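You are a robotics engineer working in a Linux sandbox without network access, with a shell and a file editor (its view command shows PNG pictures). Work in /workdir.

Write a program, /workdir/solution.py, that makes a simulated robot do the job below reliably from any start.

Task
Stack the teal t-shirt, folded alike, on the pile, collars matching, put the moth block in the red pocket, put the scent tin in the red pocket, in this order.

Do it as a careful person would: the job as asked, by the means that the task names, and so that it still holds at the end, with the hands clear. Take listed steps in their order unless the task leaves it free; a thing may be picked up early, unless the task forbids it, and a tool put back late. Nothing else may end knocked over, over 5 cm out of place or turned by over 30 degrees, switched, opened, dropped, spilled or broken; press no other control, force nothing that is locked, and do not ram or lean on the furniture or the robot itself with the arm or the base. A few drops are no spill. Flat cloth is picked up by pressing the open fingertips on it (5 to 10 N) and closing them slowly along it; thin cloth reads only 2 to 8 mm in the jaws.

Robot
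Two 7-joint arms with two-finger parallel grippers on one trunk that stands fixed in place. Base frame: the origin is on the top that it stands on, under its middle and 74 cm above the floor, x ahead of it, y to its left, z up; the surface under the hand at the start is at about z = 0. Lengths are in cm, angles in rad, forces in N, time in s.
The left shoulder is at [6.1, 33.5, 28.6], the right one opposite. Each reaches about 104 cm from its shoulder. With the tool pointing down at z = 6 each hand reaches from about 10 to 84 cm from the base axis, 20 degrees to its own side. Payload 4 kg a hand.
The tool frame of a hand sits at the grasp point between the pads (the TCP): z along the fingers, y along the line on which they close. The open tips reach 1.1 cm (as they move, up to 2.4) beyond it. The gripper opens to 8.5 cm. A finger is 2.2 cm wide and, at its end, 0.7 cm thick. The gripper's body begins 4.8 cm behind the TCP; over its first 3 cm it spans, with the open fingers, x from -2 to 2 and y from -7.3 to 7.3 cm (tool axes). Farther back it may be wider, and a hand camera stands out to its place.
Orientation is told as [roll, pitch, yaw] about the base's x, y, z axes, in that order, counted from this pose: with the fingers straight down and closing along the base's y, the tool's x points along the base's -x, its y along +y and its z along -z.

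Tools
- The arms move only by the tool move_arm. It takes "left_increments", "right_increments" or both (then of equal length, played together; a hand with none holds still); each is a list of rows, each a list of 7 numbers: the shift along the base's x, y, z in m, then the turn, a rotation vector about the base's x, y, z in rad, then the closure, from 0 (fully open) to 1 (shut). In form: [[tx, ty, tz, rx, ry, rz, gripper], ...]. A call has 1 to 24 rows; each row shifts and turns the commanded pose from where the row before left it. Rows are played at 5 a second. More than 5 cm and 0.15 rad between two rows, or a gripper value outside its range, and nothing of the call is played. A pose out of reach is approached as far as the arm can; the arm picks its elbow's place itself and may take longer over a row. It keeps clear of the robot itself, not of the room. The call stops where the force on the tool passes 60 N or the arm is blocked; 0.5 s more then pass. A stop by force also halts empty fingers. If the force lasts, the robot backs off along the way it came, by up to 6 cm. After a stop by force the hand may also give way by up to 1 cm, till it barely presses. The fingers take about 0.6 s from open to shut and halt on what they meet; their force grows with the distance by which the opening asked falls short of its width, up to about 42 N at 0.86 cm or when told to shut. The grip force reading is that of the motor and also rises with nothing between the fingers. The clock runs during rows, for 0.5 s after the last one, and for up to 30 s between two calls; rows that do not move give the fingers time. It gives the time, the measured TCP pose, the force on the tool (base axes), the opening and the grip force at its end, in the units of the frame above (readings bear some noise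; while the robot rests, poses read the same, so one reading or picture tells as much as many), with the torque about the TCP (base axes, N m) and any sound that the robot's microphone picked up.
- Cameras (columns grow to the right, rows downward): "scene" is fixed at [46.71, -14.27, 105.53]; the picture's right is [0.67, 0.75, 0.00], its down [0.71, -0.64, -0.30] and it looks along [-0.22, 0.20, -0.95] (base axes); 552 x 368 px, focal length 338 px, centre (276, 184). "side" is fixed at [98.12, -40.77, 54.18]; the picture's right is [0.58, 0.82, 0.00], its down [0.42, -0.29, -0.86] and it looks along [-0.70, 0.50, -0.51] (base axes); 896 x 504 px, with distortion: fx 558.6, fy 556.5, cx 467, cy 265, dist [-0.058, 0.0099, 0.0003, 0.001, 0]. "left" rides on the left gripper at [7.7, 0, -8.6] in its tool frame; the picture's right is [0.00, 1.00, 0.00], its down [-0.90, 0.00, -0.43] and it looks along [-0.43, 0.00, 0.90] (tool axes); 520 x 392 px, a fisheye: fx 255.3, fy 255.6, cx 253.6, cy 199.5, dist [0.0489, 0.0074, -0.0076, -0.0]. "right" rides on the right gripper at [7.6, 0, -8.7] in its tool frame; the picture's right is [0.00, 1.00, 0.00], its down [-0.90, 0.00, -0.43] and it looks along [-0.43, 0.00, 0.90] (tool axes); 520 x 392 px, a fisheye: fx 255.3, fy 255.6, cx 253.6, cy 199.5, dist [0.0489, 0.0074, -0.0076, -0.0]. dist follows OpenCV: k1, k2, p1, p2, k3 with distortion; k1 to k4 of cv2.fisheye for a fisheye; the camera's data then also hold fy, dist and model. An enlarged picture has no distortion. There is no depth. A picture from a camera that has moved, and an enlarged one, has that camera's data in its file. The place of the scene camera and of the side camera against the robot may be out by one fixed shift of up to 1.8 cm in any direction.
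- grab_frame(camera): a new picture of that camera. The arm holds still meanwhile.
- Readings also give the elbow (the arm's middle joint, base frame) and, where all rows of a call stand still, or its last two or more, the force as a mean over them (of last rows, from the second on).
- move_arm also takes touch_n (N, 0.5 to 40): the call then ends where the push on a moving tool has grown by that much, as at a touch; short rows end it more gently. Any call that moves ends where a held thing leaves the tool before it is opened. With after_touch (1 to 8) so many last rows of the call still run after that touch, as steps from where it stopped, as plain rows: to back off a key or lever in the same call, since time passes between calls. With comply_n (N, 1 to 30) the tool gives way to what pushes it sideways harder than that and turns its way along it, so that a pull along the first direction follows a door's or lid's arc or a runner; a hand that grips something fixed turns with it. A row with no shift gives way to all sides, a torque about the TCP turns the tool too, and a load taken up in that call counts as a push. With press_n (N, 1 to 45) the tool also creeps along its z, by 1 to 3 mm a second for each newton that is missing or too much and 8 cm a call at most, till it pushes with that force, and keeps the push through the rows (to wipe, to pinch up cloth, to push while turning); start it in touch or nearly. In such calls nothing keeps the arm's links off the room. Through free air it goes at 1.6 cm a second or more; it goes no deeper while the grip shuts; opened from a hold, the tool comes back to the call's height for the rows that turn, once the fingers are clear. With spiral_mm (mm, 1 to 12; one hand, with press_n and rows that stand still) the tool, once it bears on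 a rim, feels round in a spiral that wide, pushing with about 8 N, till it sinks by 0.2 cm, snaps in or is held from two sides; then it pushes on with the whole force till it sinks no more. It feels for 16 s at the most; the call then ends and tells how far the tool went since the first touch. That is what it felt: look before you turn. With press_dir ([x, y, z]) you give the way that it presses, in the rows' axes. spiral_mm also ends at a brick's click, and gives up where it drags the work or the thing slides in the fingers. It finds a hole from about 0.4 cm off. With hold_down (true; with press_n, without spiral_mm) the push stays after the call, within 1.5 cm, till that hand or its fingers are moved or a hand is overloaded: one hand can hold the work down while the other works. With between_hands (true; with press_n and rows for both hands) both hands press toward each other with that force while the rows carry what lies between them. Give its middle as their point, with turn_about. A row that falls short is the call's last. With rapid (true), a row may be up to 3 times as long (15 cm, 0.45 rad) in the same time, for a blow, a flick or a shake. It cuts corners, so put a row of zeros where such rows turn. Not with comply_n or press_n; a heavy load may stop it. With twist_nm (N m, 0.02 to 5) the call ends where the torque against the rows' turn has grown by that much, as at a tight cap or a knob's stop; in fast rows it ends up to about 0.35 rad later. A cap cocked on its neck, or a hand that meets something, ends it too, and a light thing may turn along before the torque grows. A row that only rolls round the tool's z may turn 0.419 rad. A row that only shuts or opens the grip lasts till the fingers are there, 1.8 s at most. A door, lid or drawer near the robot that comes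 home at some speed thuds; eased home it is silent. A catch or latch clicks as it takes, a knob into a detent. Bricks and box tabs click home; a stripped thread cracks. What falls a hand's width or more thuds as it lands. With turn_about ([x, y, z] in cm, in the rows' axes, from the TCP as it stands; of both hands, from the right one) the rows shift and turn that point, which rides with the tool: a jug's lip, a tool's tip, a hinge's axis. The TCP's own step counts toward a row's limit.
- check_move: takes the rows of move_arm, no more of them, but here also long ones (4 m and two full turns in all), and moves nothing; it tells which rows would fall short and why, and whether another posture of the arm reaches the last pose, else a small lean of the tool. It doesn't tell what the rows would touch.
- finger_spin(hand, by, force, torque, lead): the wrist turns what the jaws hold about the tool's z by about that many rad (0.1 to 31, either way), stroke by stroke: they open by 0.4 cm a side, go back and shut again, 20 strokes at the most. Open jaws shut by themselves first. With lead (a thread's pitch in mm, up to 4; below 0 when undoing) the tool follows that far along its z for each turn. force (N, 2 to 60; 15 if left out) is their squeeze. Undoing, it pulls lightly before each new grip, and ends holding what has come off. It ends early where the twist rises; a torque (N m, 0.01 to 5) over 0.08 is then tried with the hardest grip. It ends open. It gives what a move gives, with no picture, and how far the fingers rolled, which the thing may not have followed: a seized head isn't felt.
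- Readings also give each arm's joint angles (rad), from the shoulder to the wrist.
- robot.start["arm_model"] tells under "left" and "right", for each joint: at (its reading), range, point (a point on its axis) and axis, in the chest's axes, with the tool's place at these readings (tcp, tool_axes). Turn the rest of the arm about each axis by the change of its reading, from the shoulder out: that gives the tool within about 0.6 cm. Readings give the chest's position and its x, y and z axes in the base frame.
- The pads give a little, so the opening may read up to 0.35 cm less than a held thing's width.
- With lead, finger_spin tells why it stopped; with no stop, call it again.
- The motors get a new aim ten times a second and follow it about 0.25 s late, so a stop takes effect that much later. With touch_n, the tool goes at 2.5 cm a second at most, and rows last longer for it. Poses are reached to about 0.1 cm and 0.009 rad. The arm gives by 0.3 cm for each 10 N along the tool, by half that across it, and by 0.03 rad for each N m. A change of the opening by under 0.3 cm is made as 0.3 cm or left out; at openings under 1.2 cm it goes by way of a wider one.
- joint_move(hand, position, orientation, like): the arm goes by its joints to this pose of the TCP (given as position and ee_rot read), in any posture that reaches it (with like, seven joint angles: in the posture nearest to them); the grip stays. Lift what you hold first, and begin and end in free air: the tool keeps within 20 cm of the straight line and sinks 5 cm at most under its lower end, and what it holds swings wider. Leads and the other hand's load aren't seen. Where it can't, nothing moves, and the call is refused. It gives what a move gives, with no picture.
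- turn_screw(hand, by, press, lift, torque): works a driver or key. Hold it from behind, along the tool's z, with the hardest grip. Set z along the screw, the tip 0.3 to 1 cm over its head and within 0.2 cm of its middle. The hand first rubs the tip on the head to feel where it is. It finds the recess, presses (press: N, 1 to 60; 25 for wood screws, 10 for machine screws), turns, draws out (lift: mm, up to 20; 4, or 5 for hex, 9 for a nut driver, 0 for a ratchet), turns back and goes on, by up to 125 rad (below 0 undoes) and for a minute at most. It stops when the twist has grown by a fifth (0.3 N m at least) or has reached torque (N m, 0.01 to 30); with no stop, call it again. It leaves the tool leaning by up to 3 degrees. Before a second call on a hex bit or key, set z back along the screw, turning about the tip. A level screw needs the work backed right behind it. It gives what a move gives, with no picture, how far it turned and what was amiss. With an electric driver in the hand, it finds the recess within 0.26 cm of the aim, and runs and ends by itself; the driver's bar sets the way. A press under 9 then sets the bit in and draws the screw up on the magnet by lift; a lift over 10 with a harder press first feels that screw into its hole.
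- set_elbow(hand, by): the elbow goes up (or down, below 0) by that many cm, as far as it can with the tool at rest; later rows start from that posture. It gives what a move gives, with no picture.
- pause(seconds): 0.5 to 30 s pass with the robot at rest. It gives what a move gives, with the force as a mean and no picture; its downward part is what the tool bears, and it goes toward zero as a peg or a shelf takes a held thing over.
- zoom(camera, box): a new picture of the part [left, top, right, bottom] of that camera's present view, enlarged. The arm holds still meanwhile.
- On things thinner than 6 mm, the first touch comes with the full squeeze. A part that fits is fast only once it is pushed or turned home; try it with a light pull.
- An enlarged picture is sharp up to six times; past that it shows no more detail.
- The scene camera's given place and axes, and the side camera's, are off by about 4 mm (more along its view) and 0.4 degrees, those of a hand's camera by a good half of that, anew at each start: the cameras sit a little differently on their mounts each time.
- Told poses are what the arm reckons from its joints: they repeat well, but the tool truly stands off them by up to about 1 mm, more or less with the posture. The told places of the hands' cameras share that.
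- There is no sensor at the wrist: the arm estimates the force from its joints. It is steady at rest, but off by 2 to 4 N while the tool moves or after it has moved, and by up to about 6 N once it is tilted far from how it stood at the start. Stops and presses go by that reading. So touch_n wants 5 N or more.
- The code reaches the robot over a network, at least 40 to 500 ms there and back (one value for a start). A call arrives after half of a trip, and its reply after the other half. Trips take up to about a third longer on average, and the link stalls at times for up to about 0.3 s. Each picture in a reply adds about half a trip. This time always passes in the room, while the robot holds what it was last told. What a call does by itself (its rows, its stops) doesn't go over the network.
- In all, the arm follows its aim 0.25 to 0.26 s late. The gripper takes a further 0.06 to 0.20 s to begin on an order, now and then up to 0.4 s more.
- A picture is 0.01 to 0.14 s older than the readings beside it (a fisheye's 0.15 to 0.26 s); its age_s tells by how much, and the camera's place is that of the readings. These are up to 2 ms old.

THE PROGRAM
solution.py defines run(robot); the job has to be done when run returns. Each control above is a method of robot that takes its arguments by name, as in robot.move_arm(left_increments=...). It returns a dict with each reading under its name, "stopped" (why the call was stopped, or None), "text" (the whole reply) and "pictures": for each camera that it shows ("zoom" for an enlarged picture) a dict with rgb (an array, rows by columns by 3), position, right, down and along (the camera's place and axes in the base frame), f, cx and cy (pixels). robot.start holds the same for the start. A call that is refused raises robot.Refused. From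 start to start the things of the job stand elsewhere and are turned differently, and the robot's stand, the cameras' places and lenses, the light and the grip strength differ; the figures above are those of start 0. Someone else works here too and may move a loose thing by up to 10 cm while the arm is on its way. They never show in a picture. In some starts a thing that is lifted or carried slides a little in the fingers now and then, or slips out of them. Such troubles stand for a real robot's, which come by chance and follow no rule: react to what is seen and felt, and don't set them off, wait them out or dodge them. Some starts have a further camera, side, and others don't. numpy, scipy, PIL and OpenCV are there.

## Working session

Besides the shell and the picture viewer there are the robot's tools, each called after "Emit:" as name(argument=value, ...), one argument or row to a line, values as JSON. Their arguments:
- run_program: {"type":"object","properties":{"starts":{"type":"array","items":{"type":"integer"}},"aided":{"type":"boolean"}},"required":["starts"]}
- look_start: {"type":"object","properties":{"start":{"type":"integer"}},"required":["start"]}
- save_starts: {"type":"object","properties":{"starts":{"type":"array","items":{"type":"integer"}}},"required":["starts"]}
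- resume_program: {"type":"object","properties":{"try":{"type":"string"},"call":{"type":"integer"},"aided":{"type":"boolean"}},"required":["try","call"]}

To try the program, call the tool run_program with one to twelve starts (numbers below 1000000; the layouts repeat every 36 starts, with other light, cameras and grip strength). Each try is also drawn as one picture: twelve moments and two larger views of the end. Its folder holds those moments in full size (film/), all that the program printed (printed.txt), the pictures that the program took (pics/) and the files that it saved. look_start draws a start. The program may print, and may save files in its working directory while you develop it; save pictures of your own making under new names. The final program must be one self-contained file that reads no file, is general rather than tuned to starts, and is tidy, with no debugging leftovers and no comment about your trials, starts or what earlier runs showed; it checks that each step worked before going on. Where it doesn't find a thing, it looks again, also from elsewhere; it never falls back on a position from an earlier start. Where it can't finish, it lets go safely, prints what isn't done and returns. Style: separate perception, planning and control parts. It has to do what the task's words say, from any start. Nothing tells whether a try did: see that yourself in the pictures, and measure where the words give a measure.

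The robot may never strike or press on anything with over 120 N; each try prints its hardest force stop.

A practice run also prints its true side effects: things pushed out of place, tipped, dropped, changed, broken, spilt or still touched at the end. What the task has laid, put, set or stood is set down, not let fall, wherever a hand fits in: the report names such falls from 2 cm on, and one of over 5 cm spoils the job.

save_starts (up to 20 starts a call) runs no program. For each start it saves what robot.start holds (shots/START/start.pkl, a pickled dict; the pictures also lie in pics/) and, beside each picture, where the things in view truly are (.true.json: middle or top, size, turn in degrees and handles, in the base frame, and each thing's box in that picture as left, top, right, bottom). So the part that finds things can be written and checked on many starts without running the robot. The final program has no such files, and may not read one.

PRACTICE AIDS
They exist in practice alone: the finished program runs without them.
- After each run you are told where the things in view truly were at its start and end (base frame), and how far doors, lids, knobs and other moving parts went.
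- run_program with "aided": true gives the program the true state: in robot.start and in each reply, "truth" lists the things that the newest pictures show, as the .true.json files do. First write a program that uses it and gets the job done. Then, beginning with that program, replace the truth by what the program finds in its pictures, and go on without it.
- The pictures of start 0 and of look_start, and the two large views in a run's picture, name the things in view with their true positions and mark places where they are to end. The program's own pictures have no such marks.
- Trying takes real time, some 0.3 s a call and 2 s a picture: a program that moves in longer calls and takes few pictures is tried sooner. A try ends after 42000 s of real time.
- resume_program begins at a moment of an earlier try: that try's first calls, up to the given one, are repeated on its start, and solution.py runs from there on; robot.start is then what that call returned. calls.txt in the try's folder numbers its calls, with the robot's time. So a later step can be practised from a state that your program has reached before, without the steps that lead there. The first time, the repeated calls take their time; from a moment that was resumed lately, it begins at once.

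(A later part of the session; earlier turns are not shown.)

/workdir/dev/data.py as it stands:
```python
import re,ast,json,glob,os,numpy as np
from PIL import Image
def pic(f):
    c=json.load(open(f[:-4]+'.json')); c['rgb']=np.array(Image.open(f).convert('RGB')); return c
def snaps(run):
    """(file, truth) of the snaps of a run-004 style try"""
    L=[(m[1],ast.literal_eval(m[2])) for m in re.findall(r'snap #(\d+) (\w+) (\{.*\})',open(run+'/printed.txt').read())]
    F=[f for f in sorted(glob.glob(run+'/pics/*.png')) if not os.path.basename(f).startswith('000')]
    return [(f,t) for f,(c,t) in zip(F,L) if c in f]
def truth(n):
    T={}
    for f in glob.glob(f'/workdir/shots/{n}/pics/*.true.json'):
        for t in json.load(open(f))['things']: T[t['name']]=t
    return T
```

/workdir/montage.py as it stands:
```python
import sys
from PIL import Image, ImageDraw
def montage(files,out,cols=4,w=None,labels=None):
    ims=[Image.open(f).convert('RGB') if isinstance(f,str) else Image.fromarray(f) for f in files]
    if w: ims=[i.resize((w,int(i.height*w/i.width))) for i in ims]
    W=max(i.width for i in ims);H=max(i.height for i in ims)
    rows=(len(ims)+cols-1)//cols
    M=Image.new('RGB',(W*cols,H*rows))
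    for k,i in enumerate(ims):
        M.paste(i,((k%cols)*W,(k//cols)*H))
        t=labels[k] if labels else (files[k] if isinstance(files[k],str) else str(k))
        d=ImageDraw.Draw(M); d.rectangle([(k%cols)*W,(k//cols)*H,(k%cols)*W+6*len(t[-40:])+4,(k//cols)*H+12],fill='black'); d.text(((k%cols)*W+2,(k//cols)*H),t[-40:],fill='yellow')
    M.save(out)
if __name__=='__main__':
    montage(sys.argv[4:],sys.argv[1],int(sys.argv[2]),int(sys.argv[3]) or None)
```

Emit:
run_program(
  starts=[32,33,34,35,36,41,42,43,47,48,51,53],
)

```text
start 32: the program ran to its end; ended at 341 s after 142 calls; force stops 0; side effects: none; picture: runs/019_start32/film.png
truly, at the start (base frame, cm): teal t-shirt middle [48.4, 37.4, 3.2], its own corners (two of the hem, then the upper outer ends) [[49.7, 45.3, 0.1], [48.9, 38.0, 0.1], [37.7, 34.8, 0.1], [57.1, 41.1, 0.1]], the middle of its top edge [44.4, 29.7, 0.5], 21% lying open; moth block middle [24.8, -17.7, 1.5], turned -52.0 degrees; red pocket top [53.0, -19.4, 0.6], turned 89.0 degrees; scent tin middle [17.8, -23.3, 1.6], turned -52.0 degrees; linen tray middle [52.9, -30.9, 1.6], turned 89.0 degrees; folded orange t-shirt middle [52.9, -34.7, 3.7], turned 90.0 degrees; folded blue t-shirt middle [52.7, -34.2, 1.6], turned 89.0 degrees; long dish middle [21.3, -20.5, 0.6], turned -52.0 degrees
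truly, at the end (base frame, cm): teal t-shirt middle [53.2, -34.6, 5.9], its own corners (two of the hem, then the upper outer ends) [[43.1, -39.2, 5.5], [44.1, -29.1, 6.0], [50.3, -32.1, 5.6], [51.1, -31.1, 6.6]], the middle of its top edge [42.4, -36.6, 5.0], 29% lying open; moth block middle [56.1, -19.5, 1.7], turned -91.0 degrees; red pocket top [53.0, -19.4, 0.6], turned 89.0 degrees; scent tin middle [47.2, -19.6, 1.8], turned -3.0 degrees; folded orange t-shirt middle [52.9, -34.7, 3.7], turned 90.0 degrees; linen tray middle [52.9, -30.9, 1.6], turned 89.0 degrees; folded blue t-shirt middle [52.7, -34.2, 1.6], turned 89.0 degrees; long dish middle [21.3, -20.5, 0.6], turned -52.0 degrees
Done.

start 33: the program ran to its end; ended at 346 s after 140 calls; force stops 0; side effects: none; picture: runs/019_start33/film.png
truly, at the start (base frame, cm): teal t-shirt middle [47.6, 37.6, 3.2], its own corners (two of the hem, then the upper outer ends) [[49.4, 45.3, 0.1], [48.1, 38.1, 0.1], [36.7, 35.6, 0.1], [56.5, 40.7, 0.1]], the middle of its top edge [43.1, 30.1, 0.5], 21% lying open; moth block middle [17.9, -23.9, 1.5], turned 138.0 degrees; red pocket top [50.7, -13.4, 0.6], turned 94.0 degrees; scent tin middle [24.0, -17.2, 1.6], turned 138.0 degrees; long dish middle [21.0, -20.6, 0.6], turned 138.0 degrees; folded orange t-shirt middle [51.9, -28.6, 3.7], turned 95.0 degrees; linen tray middle [51.6, -24.8, 1.6], turned 94.0 degrees; folded blue t-shirt middle [51.5, -28.5, 1.6], turned 94.0 degrees
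truly, at the end (base frame, cm): teal t-shirt middle [52.6, -28.0, 6.0], its own corners (two of the hem, then the upper outer ends) [[43.5, -31.8, 5.5], [43.2, -26.9, 5.6], [47.8, -21.8, 5.7], [56.2, -30.5, 6.3]], the middle of its top edge [41.3, -29.3, 4.9], 27% lying open; moth block middle [54.1, -13.5, 1.7], turned -86.0 degrees; red pocket top [50.7, -13.4, 0.6], turned 94.0 degrees; scent tin middle [45.1, -13.8, 1.8], turned -170.0 degrees; folded orange t-shirt middle [51.9, -28.6, 3.7], turned 95.0 degrees; linen tray middle [51.6, -24.8, 1.6], turned 94.0 degrees; folded blue t-shirt middle [51.5, -28.5, 1.6], turned 94.0 degrees; long dish middle [21.0, -20.6, 0.6], turned 138.0 degrees
Done.

start 34: the program ran to its end; ended at 960 s after 365 calls; force stops 0; side effects: none; picture: runs/019_start34/film.png
truly, at the start (base frame, cm): teal t-shirt middle [41.7, 27.8, 3.2], its own corners (two of the hem, then the upper outer ends) [[41.6, 35.7, 0.1], [42.1, 28.4, 0.1], [31.6, 23.3, 0.1], [49.7, 32.9, 0.1]], the middle of its top edge [39.1, 19.5, 0.5], 21% lying open; moth block middle [18.5, -20.4, 1.5], turned -9.0 degrees; red pocket top [45.1, -21.7, 0.6], turned 85.0 degrees; scent tin middle [17.1, -29.3, 1.6], turned -9.0 degrees; folded orange t-shirt middle [43.9, -36.9, 3.7], turned 86.0 degrees; linen tray middle [44.1, -33.1, 1.6], turned 85.0 degrees; folded blue t-shirt middle [43.7, -36.0, 1.6], turned 85.0 degrees; long dish middle [17.8, -24.8, 0.6], turned -9.0 degrees
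truly, at the end (base frame, cm): teal t-shirt middle [44.5, -37.3, 6.0], its own corners (two of the hem, then the upper outer ends) [[34.6, -40.4, 5.4], [37.7, -35.0, 5.6], [43.5, -30.3, 5.6], [44.3, -38.2, 5.3]], the middle of its top edge [32.6, -37.2, 4.9], 28% lying open; moth block middle [48.1, -22.2, 1.7], turned 85.0 degrees; red pocket top [45.1, -21.7, 0.6], turned 85.0 degrees; scent tin middle [39.0, -21.4, 1.8], turned 74.0 degrees; folded orange t-shirt middle [43.9, -36.9, 3.7], turned 86.0 degrees; linen tray middle [44.1, -33.1, 1.6], turned 85.0 degrees; folded blue t-shirt middle [43.7, -36.0, 1.6], turned 85.0 degrees; long dish middle [17.8, -24.8, 0.6], turned -9.0 degrees
The t-shirt is not stacked neatly: its front is not on top.
Done.

start 35: the program ran to its end; ended at 368 s after 136 calls; force stops 0; side effects: none; picture: runs/019_start35/film.png
truly, at the start (base frame, cm): teal t-shirt middle [38.6, 43.9, 3.2], its own corners (two of the hem, then the upper outer ends) [[36.9, 51.6, 0.1], [38.9, 44.6, 0.1], [29.7, 37.4, 0.1], [45.4, 50.5, 0.1]], the middle of its top edge [37.8, 35.2, 0.5], 21% lying open; moth block middle [19.3, -19.1, 1.5], turned -1.0 degrees; red pocket top [45.3, -23.0, 0.6], turned 91.0 degrees; scent tin middle [19.1, -28.1, 1.6], turned -1.0 degrees; folded orange t-shirt middle [45.6, -38.2, 3.7], turned 92.0 degrees; linen tray middle [45.5, -34.5, 1.6], turned 91.0 degrees; folded blue t-shirt middle [45.3, -37.8, 1.6], turned 90.0 degrees; long dish middle [19.2, -23.6, 0.6], turned -1.0 degrees
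truly, at the end (base frame, cm): teal t-shirt middle [46.4, -38.4, 5.9], its own corners (two of the hem, then the upper outer ends) [[37.1, -42.6, 5.6], [37.4, -35.0, 5.9], [46.4, -32.0, 5.8], [44.6, -39.7, 5.3]], the middle of its top edge [35.0, -38.1, 4.9], 29% lying open; moth block middle [48.1, -22.8, 1.7], turned 91.0 degrees; red pocket top [45.3, -23.0, 0.6], turned 91.0 degrees; scent tin middle [39.1, -22.9, 1.8], turned 83.0 degrees; folded orange t-shirt middle [45.6, -38.2, 3.7], turned 92.0 degrees; linen tray middle [45.5, -34.5, 1.6], turned 91.0 degrees; folded blue t-shirt middle [45.3, -37.8, 1.6], turned 90.0 degrees; long dish middle [19.2, -23.6, 0.6], turned -1.0 degrees
Done.

start 36: the program ran to its end; ended at 346 s after 139 calls; force stops 0; side effects: none; picture: runs/019_start36/film.png
truly, at the start (base frame, cm): teal t-shirt middle [43.9, 45.5, 3.2], its own corners (two of the hem, then the upper outer ends) [[45.9, 53.2, 0.1], [44.4, 46.1, 0.1], [32.9, 43.9, 0.1], [52.9, 48.4, 0.1]], the middle of its top edge [39.1, 38.3, 0.5], 20% lying open; moth block middle [25.6, -16.8, 1.5], turned -180.0 degrees; red pocket top [51.9, -8.9, 0.6], turned 91.0 degrees; scent tin middle [25.6, -7.8, 1.6], turned -180.0 degrees; long dish middle [25.6, -12.3, 0.6], turned -180.0 degrees; linen tray middle [52.1, -20.4, 1.6], turned 91.0 degrees; folded orange t-shirt middle [52.2, -24.1, 3.7], turned 92.0 degrees; folded blue t-shirt middle [51.9, -23.7, 1.6], turned 90.0 degrees
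truly, at the end (base frame, cm): teal t-shirt middle [53.2, -24.1, 5.9], its own corners (two of the hem, then the upper outer ends) [[44.0, -27.5, 5.5], [45.8, -21.5, 6.6], [53.6, -19.9, 5.8], [50.9, -25.1, 6.1]], the middle of its top edge [42.1, -24.9, 4.9], 27% lying open; moth block middle [55.1, -8.9, 1.7], turned -89.0 degrees; red pocket top [51.9, -8.9, 0.6], turned 91.0 degrees; scent tin middle [46.1, -8.8, 1.8], turned -124.0 degrees; folded orange t-shirt middle [52.2, -24.1, 3.7], turned 92.0 degrees; linen tray middle [52.1, -20.4, 1.6], turned 91.0 degrees; folded blue t-shirt middle [51.9, -23.7, 1.6], turned 90.0 degrees; long dish middle [25.6, -12.3, 0.6], turned -180.0 degrees
Done.

start 41: the program ran to its end; ended at 367 s after 163 calls; force stops 0; side effects: none; picture: runs/019_start41/film.png
truly, at the start (base frame, cm): teal t-shirt middle [52.2, 41.8, 3.2], its own corners (two of the hem, then the upper outer ends) [[50.2, 49.5, 0.1], [52.4, 42.5, 0.1], [43.5, 35.0, 0.1], [58.6, 48.7, 0.1]], the middle of its top edge [51.6, 33.1, 0.5], 20% lying open; moth block middle [31.8, -34.8, 1.5], turned -173.0 degrees; red pocket top [52.4, -23.8, 0.6], turned 91.0 degrees; scent tin middle [30.6, -25.9, 1.6], turned -173.0 degrees; long dish middle [31.2, -30.3, 0.6], turned -173.0 degrees; linen tray middle [52.7, -35.3, 1.6], turned 91.0 degrees; folded orange t-shirt middle [52.8, -39.1, 3.7], turned 92.0 degrees; folded blue t-shirt middle [52.4, -38.7, 1.6], turned 91.0 degrees
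truly, at the end (base frame, cm): teal t-shirt middle [54.0, -39.3, 6.0], its own corners (two of the hem, then the upper outer ends) [[45.2, -43.0, 5.4], [45.0, -35.5, 5.4], [52.1, -35.1, 5.6], [53.2, -38.9, 6.3]], the middle of its top edge [42.4, -39.6, 4.9], 28% lying open; moth block middle [55.8, -24.4, 1.7], turned 91.0 degrees; red pocket top [52.4, -23.8, 0.6], turned 91.0 degrees; scent tin middle [46.9, -24.3, 1.8], turned -98.0 degrees; folded orange t-shirt middle [52.8, -39.1, 3.7], turned 92.0 degrees; linen tray middle [52.7, -35.3, 1.6], turned 91.0 degrees; folded blue t-shirt middle [52.5, -38.7, 1.6], turned 91.0 degrees; long dish middle [31.2, -30.3, 0.6], turned -173.0 degrees
Trying again: the fingers did not get round the moth block.
Done.

start 42: the program ran to its end; ended at 343 s after 139 calls; force stops 0; side effects: none; picture: runs/019_start42/film.png
truly, at the start (base frame, cm): teal t-shirt middle [40.9, 29.0, 3.2], its own corners (two of the hem, then the upper outer ends) [[39.5, 36.8, 0.1], [41.1, 29.7, 0.1], [31.6, 23.0, 0.1], [47.9, 35.4, 0.1]], the middle of its top edge [39.5, 20.4, 0.5], 21% lying open; moth block middle [25.7, -43.4, 1.5], turned 179.0 degrees; red pocket top [54.5, -20.9, 0.6], turned 85.0 degrees; scent tin middle [25.9, -34.4, 1.6], turned 179.0 degrees; folded orange t-shirt middle [53.2, -36.1, 3.7], turned 85.0 degrees; folded blue t-shirt middle [53.1, -35.2, 1.6], turned 84.0 degrees; linen tray middle [53.5, -32.3, 1.6], turned 85.0 degrees; long dish middle [25.8, -38.9, 0.6], turned 179.0 degrees
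truly, at the end (base frame, cm): teal t-shirt middle [54.4, -36.2, 5.9], its own corners (two of the hem, then the upper outer ends) [[47.7, -38.5, 6.5], [45.9, -31.7, 5.4], [52.2, -35.5, 5.4], [53.7, -35.7, 6.3]], the middle of its top edge [42.5, -37.0, 5.0], 28% lying open; moth block middle [57.4, -21.2, 1.7], turned -95.0 degrees; red pocket top [54.5, -20.9, 0.6], turned 85.0 degrees; scent tin middle [48.4, -20.3, 1.8], turned -94.0 degrees; folded orange t-shirt middle [53.2, -36.1, 3.7], turned 85.0 degrees; linen tray middle [53.5, -32.3, 1.6], turned 85.0 degrees; folded blue t-shirt middle [53.1, -35.2, 1.6], turned 84.0 degrees; long dish middle [25.8, -38.9, 0.6], turned 179.0 degrees
Done.

start 43: the program ran to its end; ended at 341 s after 138 calls; force stops 0; side effects: none; picture: runs/019_start43/film.png
truly, at the start (base frame, cm): teal t-shirt middle [43.1, 36.7, 3.2], its own corners (two of the hem, then the upper outer ends) [[42.7, 44.6, 0.1], [43.5, 37.4, 0.1], [33.2, 31.8, 0.1], [50.8, 42.2, 0.1]], the middle of its top edge [40.8, 28.3, 0.5], 21% lying open; moth block middle [16.7, -18.7, 1.5], turned 79.0 degrees; red pocket top [49.2, -22.7, 0.6], turned 97.0 degrees; scent tin middle [25.6, -20.4, 1.6], turned 79.0 degrees; linen tray middle [50.7, -34.1, 1.6], turned 97.0 degrees; folded orange t-shirt middle [51.2, -37.8, 3.7], turned 98.0 degrees; long dish middle [21.2, -19.6, 0.6], turned 79.0 degrees; folded blue t-shirt middle [50.8, -37.9, 1.6], turned 97.0 degrees
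truly, at the end (base frame, cm): teal t-shirt middle [52.0, -38.0, 5.9], its own corners (two of the hem, then the upper outer ends) [[43.3, -43.1, 5.8], [43.2, -37.2, 5.8], [50.3, -35.8, 5.6], [50.0, -36.8, 7.1]], the middle of its top edge [40.7, -38.9, 4.9], 29% lying open; moth block middle [51.9, -22.3, 1.7], turned 97.0 degrees; red pocket top [49.2, -22.7, 0.6], turned 97.0 degrees; scent tin middle [43.0, -23.2, 1.8], turned 142.0 degrees; folded orange t-shirt middle [51.2, -37.8, 3.7], turned 98.0 degrees; linen tray middle [50.7, -34.1, 1.6], turned 97.0 degrees; folded blue t-shirt middle [50.8, -37.9, 1.6], turned 97.0 degrees; long dish middle [21.2, -19.6, 0.6], turned 79.0 degrees
Done.

start 47: the program ran to its end; ended at 370 s after 139 calls; force stops 0; side effects: none; picture: runs/019_start47/film.png
truly, at the start (base frame, cm): teal t-shirt middle [48.3, 28.5, 3.2], its own corners (two of the hem, then the upper outer ends) [[47.3, 36.4, 0.1], [48.6, 29.2, 0.1], [38.9, 22.8, 0.1], [55.6, 34.6, 0.1]], the middle of its top edge [46.8, 20.0, 0.5], 20% lying open; moth block middle [24.3, -25.2, 1.5], turned -39.0 degrees; red pocket top [52.2, -30.2, 0.6], turned 92.0 degrees; scent tin middle [18.6, -32.2, 1.6], turned -39.0 degrees; folded orange t-shirt middle [52.7, -45.4, 3.7], turned 92.0 degrees; linen tray middle [52.6, -41.7, 1.6], turned 92.0 degrees; folded blue t-shirt middle [52.3, -45.1, 1.6], turned 91.0 degrees; long dish middle [21.4, -28.7, 0.6], turned -39.0 degrees
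truly, at the end (base frame, cm): teal t-shirt middle [53.2, -45.8, 5.9], its own corners (two of the hem, then the upper outer ends) [[43.3, -49.8, 5.7], [44.7, -42.8, 6.0], [51.6, -40.7, 5.6], [54.6, -48.5, 5.8]], the middle of its top edge [41.9, -48.4, 4.9], 30% lying open; moth block middle [55.2, -30.1, 1.7], turned 92.0 degrees; red pocket top [52.2, -30.2, 0.6], turned 92.0 degrees; scent tin middle [46.2, -30.2, 1.8], turned 45.0 degrees; folded orange t-shirt middle [52.7, -45.4, 3.7], turned 92.0 degrees; linen tray middle [52.6, -41.7, 1.6], turned 92.0 degrees; folded blue t-shirt middle [52.3, -45.1, 1.6], turned 91.0 degrees; long dish middle [21.4, -28.7, 0.6], turned -39.0 degrees
Done.

start 48: the program ran to its end; ended at 359 s after 140 calls; force stops 0; side effects: none; picture: runs/019_start48/film.png
truly, at the start (base frame, cm): teal t-shirt middle [39.1, 41.1, 3.2], its own corners (two of the hem, then the upper outer ends) [[40.1, 48.9, 0.1], [39.6, 41.7, 0.1], [28.5, 38.0, 0.1], [47.7, 45.1, 0.1]], the middle of its top edge [35.4, 33.2, 0.5], 21% lying open; moth block middle [20.5, -38.0, 1.5], turned 130.0 degrees; red pocket top [51.3, -25.7, 0.6], turned 93.0 degrees; scent tin middle [27.4, -32.2, 1.6], turned 130.0 degrees; linen tray middle [51.9, -37.2, 1.6], turned 93.0 degrees; folded orange t-shirt middle [52.1, -40.9, 3.7], turned 94.0 degrees; folded blue t-shirt middle [51.7, -40.7, 1.6], turned 92.0 degrees; long dish middle [24.0, -35.1, 0.6], turned 130.0 degrees
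truly, at the end (base frame, cm): teal t-shirt middle [52.2, -40.8, 5.9], its own corners (two of the hem, then the upper outer ends) [[42.7, -45.4, 5.7], [42.6, -37.7, 5.8], [51.2, -34.9, 6.0], [51.6, -46.1, 6.0]], the middle of its top edge [41.5, -40.2, 5.5], 30% lying open; moth block middle [54.2, -25.6, 1.7], turned -87.0 degrees; red pocket top [51.3, -25.7, 0.6], turned 93.0 degrees; scent tin middle [45.3, -25.9, 1.8], turned -141.0 degrees; folded orange t-shirt middle [52.1, -40.9, 3.7], turned 94.0 degrees; linen tray middle [51.9, -37.2, 1.6], turned 93.0 degrees; folded blue t-shirt middle [51.7, -40.7, 1.6], turned 92.0 degrees; long dish middle [24.0, -35.1, 0.6], turned 130.0 degrees
Done.

start 51: the program ran to its end; ended at 345 s after 139 calls; force stops 0; side effects: none; picture: runs/019_start51/film.png
truly, at the start (base frame, cm): teal t-shirt middle [52.5, 31.3, 3.2], its own corners (two of the hem, then the upper outer ends) [[50.6, 39.0, 0.1], [52.7, 32.0, 0.1], [43.6, 24.7, 0.1], [59.0, 38.1, 0.1]], the middle of its top edge [51.7, 22.6, 0.5], 20% lying open; moth block middle [22.7, -26.7, 1.5], turned -11.0 degrees; red pocket top [55.4, -22.4, 0.6], turned 84.0 degrees; scent tin middle [21.0, -35.6, 1.6], turned -11.0 degrees; folded orange t-shirt middle [53.8, -37.6, 3.7], turned 84.0 degrees; linen tray middle [54.2, -33.8, 1.6], turned 84.0 degrees; folded blue t-shirt middle [53.7, -36.6, 1.6], turned 83.0 degrees; long dish middle [21.9, -31.1, 0.6], turned -11.0 degrees
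truly, at the end (base frame, cm): teal t-shirt middle [55.2, -38.0, 5.9], its own corners (two of the hem, then the upper outer ends) [[45.6, -42.8, 5.4], [47.1, -34.5, 5.5], [53.1, -33.4, 5.7], [52.7, -35.2, 6.6]], the middle of its top edge [43.8, -37.4, 4.9], 29% lying open; moth block middle [58.4, -22.6, 1.7], turned 83.0 degrees; red pocket top [55.4, -22.4, 0.6], turned 84.0 degrees; scent tin middle [49.4, -21.5, 1.8], turned 80.0 degrees; folded orange t-shirt middle [53.8, -37.6, 3.7], turned 84.0 degrees; linen tray middle [54.2, -33.8, 1.6], turned 84.0 degrees; folded blue t-shirt middle [53.7, -36.6, 1.6], turned 83.0 degrees; long dish middle [21.8, -31.1, 0.6], turned -11.0 degrees
Done.

start 53: the program ran to its end; ended at 338 s after 138 calls; force stops 0; side effects: none; picture: runs/019_start53/film.png
truly, at the start (base frame, cm): teal t-shirt middle [38.4, 45.4, 3.2], its own corners (two of the hem, then the upper outer ends) [[36.6, 53.1, 0.1], [38.7, 46.1, 0.1], [29.6, 38.8, 0.1], [45.1, 52.1, 0.1]], the middle of its top edge [37.7, 36.7, 0.5], 21% lying open; moth block middle [23.3, -11.8, 1.5], turned -2.0 degrees; red pocket top [49.7, -8.5, 0.6], turned 77.0 degrees; scent tin middle [23.1, -20.8, 1.6], turned -2.0 degrees; folded orange t-shirt middle [46.2, -23.4, 3.7], turned 77.0 degrees; linen tray middle [47.0, -19.7, 1.6], turned 77.0 degrees; long dish middle [23.2, -16.3, 0.6], turned -2.0 degrees; folded blue t-shirt middle [46.2, -22.5, 1.6], turned 76.0 degrees
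truly, at the end (base frame, cm): teal t-shirt middle [47.0, -23.3, 5.9], its own corners (two of the hem, then the upper outer ends) [[35.7, -24.3, 5.8], [36.4, -19.1, 5.9], [49.4, -18.8, 5.9], [46.1, -17.7, 6.5]], the middle of its top edge [37.0, -21.2, 5.5], 27% lying open; moth block middle [52.8, -9.7, 1.7], turned 77.0 degrees; red pocket top [49.7, -8.5, 0.6], turned 77.0 degrees; scent tin middle [44.0, -7.6, 1.8], turned 62.0 degrees; folded orange t-shirt middle [46.2, -23.4, 3.7], turned 77.0 degrees; linen tray middle [47.0, -19.7, 1.6], turned 77.0 degrees; folded blue t-shirt middle [46.2, -22.5, 1.6], turned 76.0 degrees; long dish middle [23.2, -16.3, 0.6], turned -2.0 degrees
Done.
```

```bash
cd /workdir && cmp solution.py tmp/solution_018.py && cmp solution.py runs/019_start32/solution.py && echo same && python3 dev/final.py 019; ls -la --time-style=full-iso runs/019_start*/printed.txt | awk '{print $7,$9}'
```

```text
same
  32 over(collar,fold,R,L) [-0.1 -0.5  0.9  0.6] size 22.2x20.4 turn 1 width c/m/f 20.0 18.8 16.9 worst inset 1.4 bulge 0.3 fill 0.85 None
  33 over(collar,fold,R,L) [-0.3 -0.4 -0.2  0.5] size 22.2x19.2 turn 2 width c/m/f 19.0 18.3 16.9 worst inset 1.5 bulge 0.2 fill 0.88 None
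  34 over(collar,fold,R,L) [ 0.1 -0.3  0.  -0.4] size 22.7x18.4 turn 1 width c/m/f 18.2 17.9 17.2 worst inset 1.2 bulge 0.2 fill 0.91 None
  35 over(collar,fold,R,L) [-0.8 -0.4  0.9 -0.2] size 21.6x19.6 turn -1 width c/m/f 19.4 18.6 17.4 worst inset 1.1 bulge 0.3 fill 0.89 None
  36 over(collar,fold,R,L) [-0.8  0.1  1.  -0.7] size 21.9x19.2 turn 4 width c/m/f 18.9 18.0 16.6 worst inset 1.4 bulge 0.2 fill 0.88 None
  41 over(collar,fold,R,L) [-0.5  0.2  0.1 -0.1] size 22.5x18.8 turn -0 width c/m/f 18.6 17.8 16.7 worst inset 1.5 bulge 0.2 fill 0.88 None
  42 over(collar,fold,R,L) [ 0.1  0.2 -0.5 -0.3] size 22.9x18.0 turn 2 width c/m/f 17.3 17.5 16.8 worst inset 1.8 bulge 0.4 fill 0.89 None
  43 over(collar,fold,R,L) [-0.3 -0.4  0.6  0.2] size 22.2x19.7 turn 0 width c/m/f 19.4 18.6 17.3 worst inset 1.5 bulge 0.2 fill 0.88 None
  47 over(collar,fold,R,L) [ 0.2 -0.5  1.5  0.6] size 22.5x21.0 turn 3 width c/m/f 20.8 19.6 18.5 worst inset 0.8 bulge 0.2 fill 0.86 None
  48 over(collar,fold,R,L) [ 0.3 -0.9  0.8  1.5] size 22.0x21.2 turn -3 width c/m/f 21.0 19.8 18.0 worst inset 0.7 bulge 0.4 fill 0.86 None
  51 over(collar,fold,R,L) [-1.1  0.6  0.9  0.1] size 22.3x19.7 turn 2 width c/m/f 19.4 19.1 17.6 worst inset 0.8 bulge 0.3 fill 0.90 None
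  53 over(collar,fold,R,L) [-1.3 -0.4  0.3 -0.2] size 21.1x18.9 turn 3 width c/m/f 18.7 17.6 16.5 worst inset 1.4 bulge 0.1 fill 0.89 None
07:36:34.635484460 runs/019_start32/printed.txt
07:32:46.051494725 runs/019_start33/printed.txt
09:05:40.791244370 runs/019_start34/printed.txt
07:34:16.699490654 runs/019_start35/printed.txt
07:30:58.863499539 runs/019_start36/printed.txt
07:29:56.827502325 runs/019_start41/printed.txt
07:31:43.603497530 runs/019_start42/printed.txt
07:32:41.063494949 runs/019_start43/printed.txt
07:32:05.099496564 runs/019_start47/printed.txt
07:33:31.735492674 runs/019_start48/printed.txt
07:33:17.187493327 runs/019_start51/printed.txt
07:32:42.539494883 runs/019_start53/printed.txt
```

View /workdir/runs/019_start34/film.png

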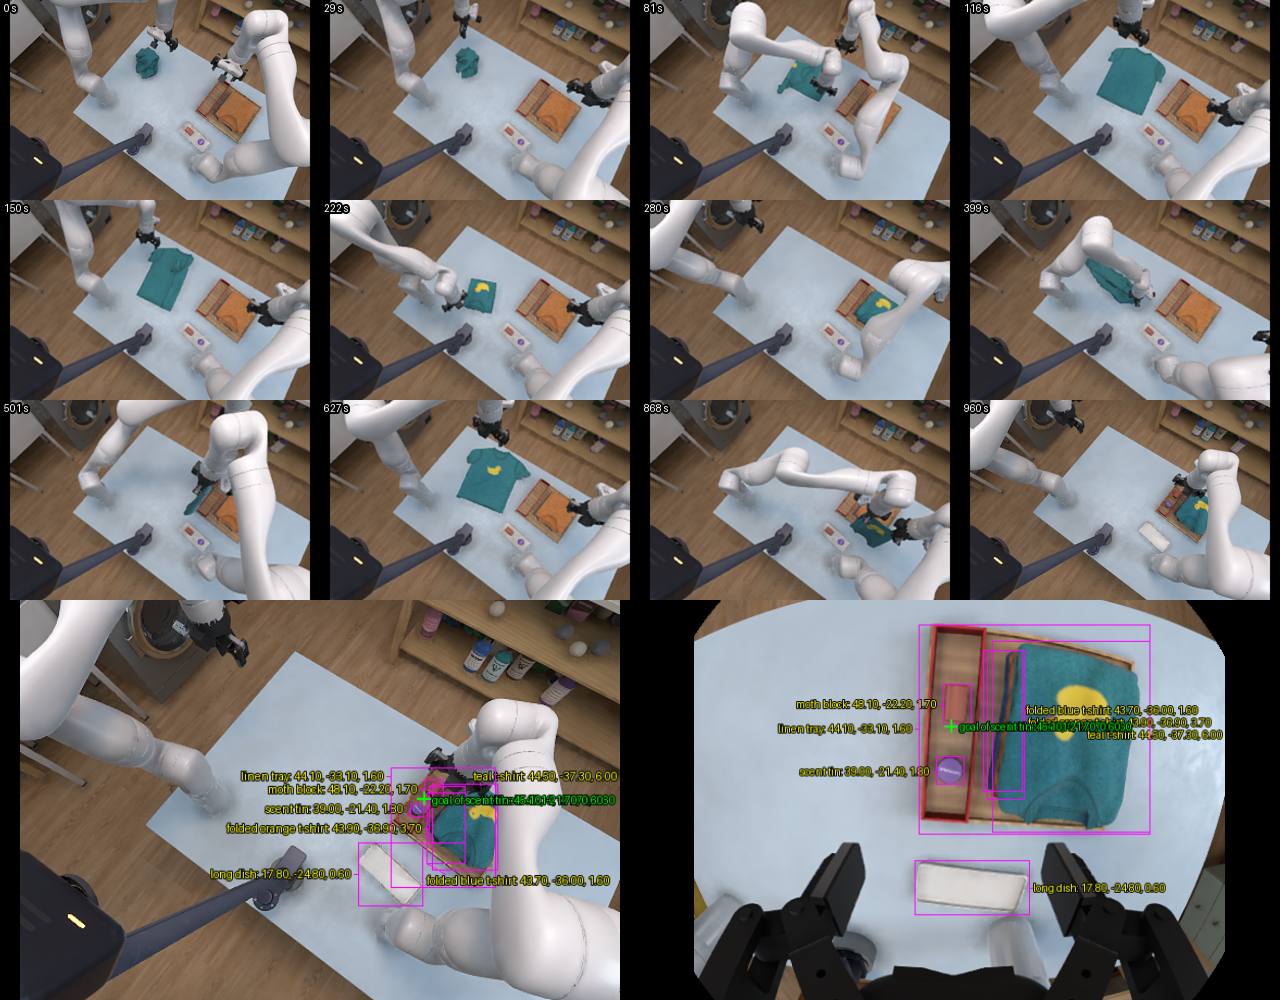

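View /workdir/tmp/m.png

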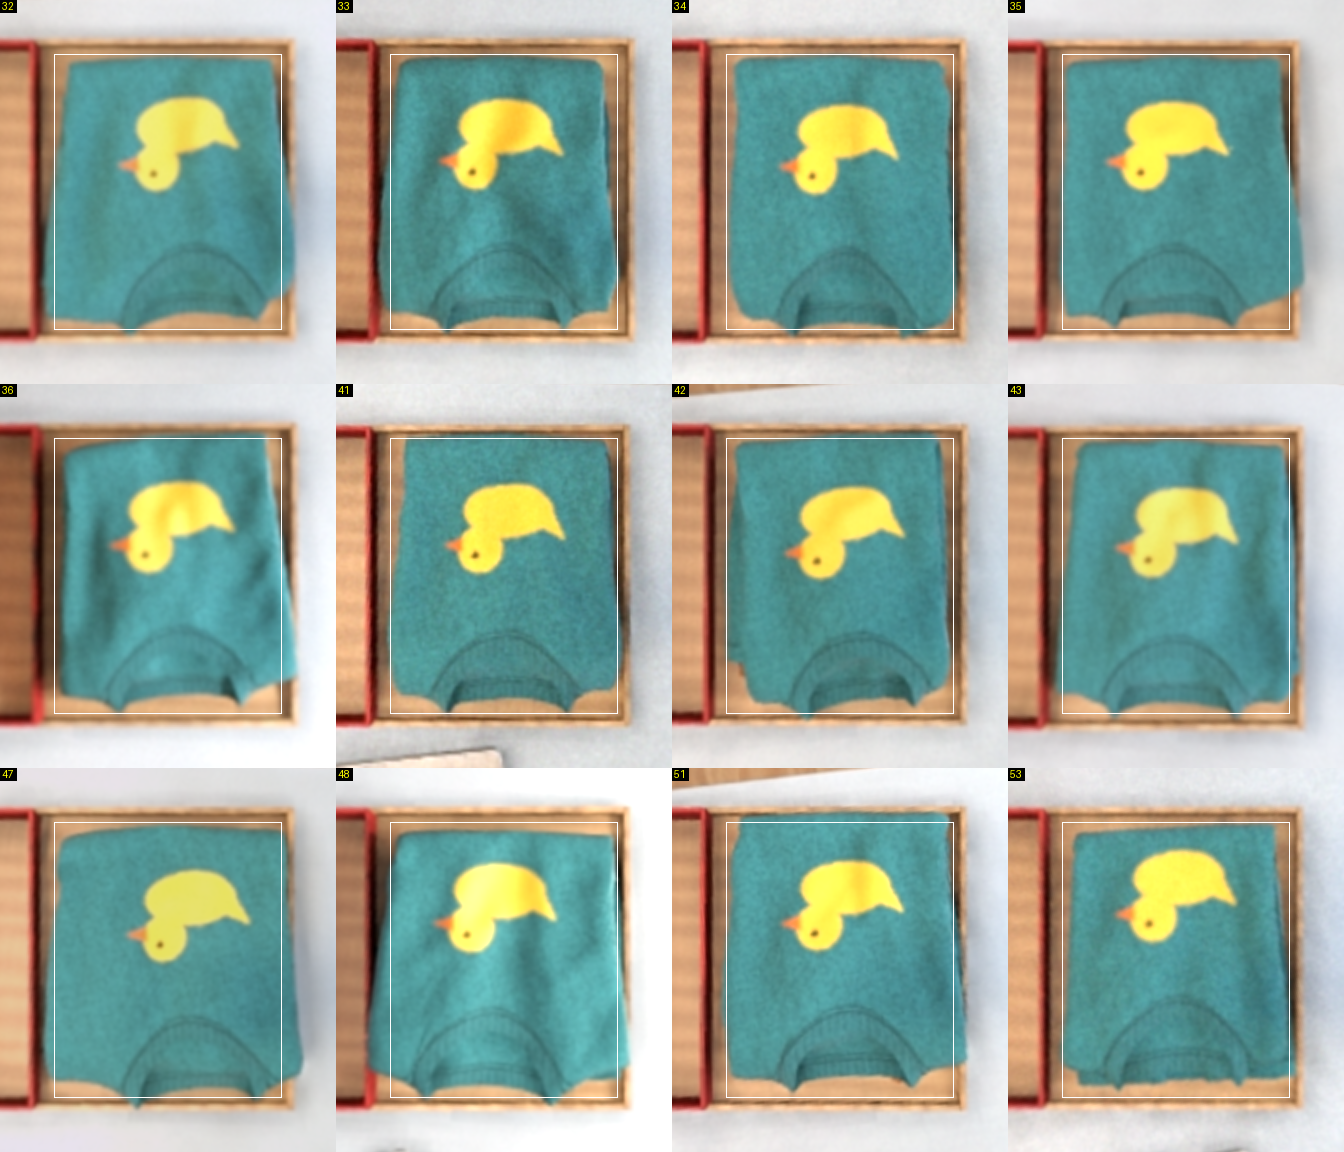

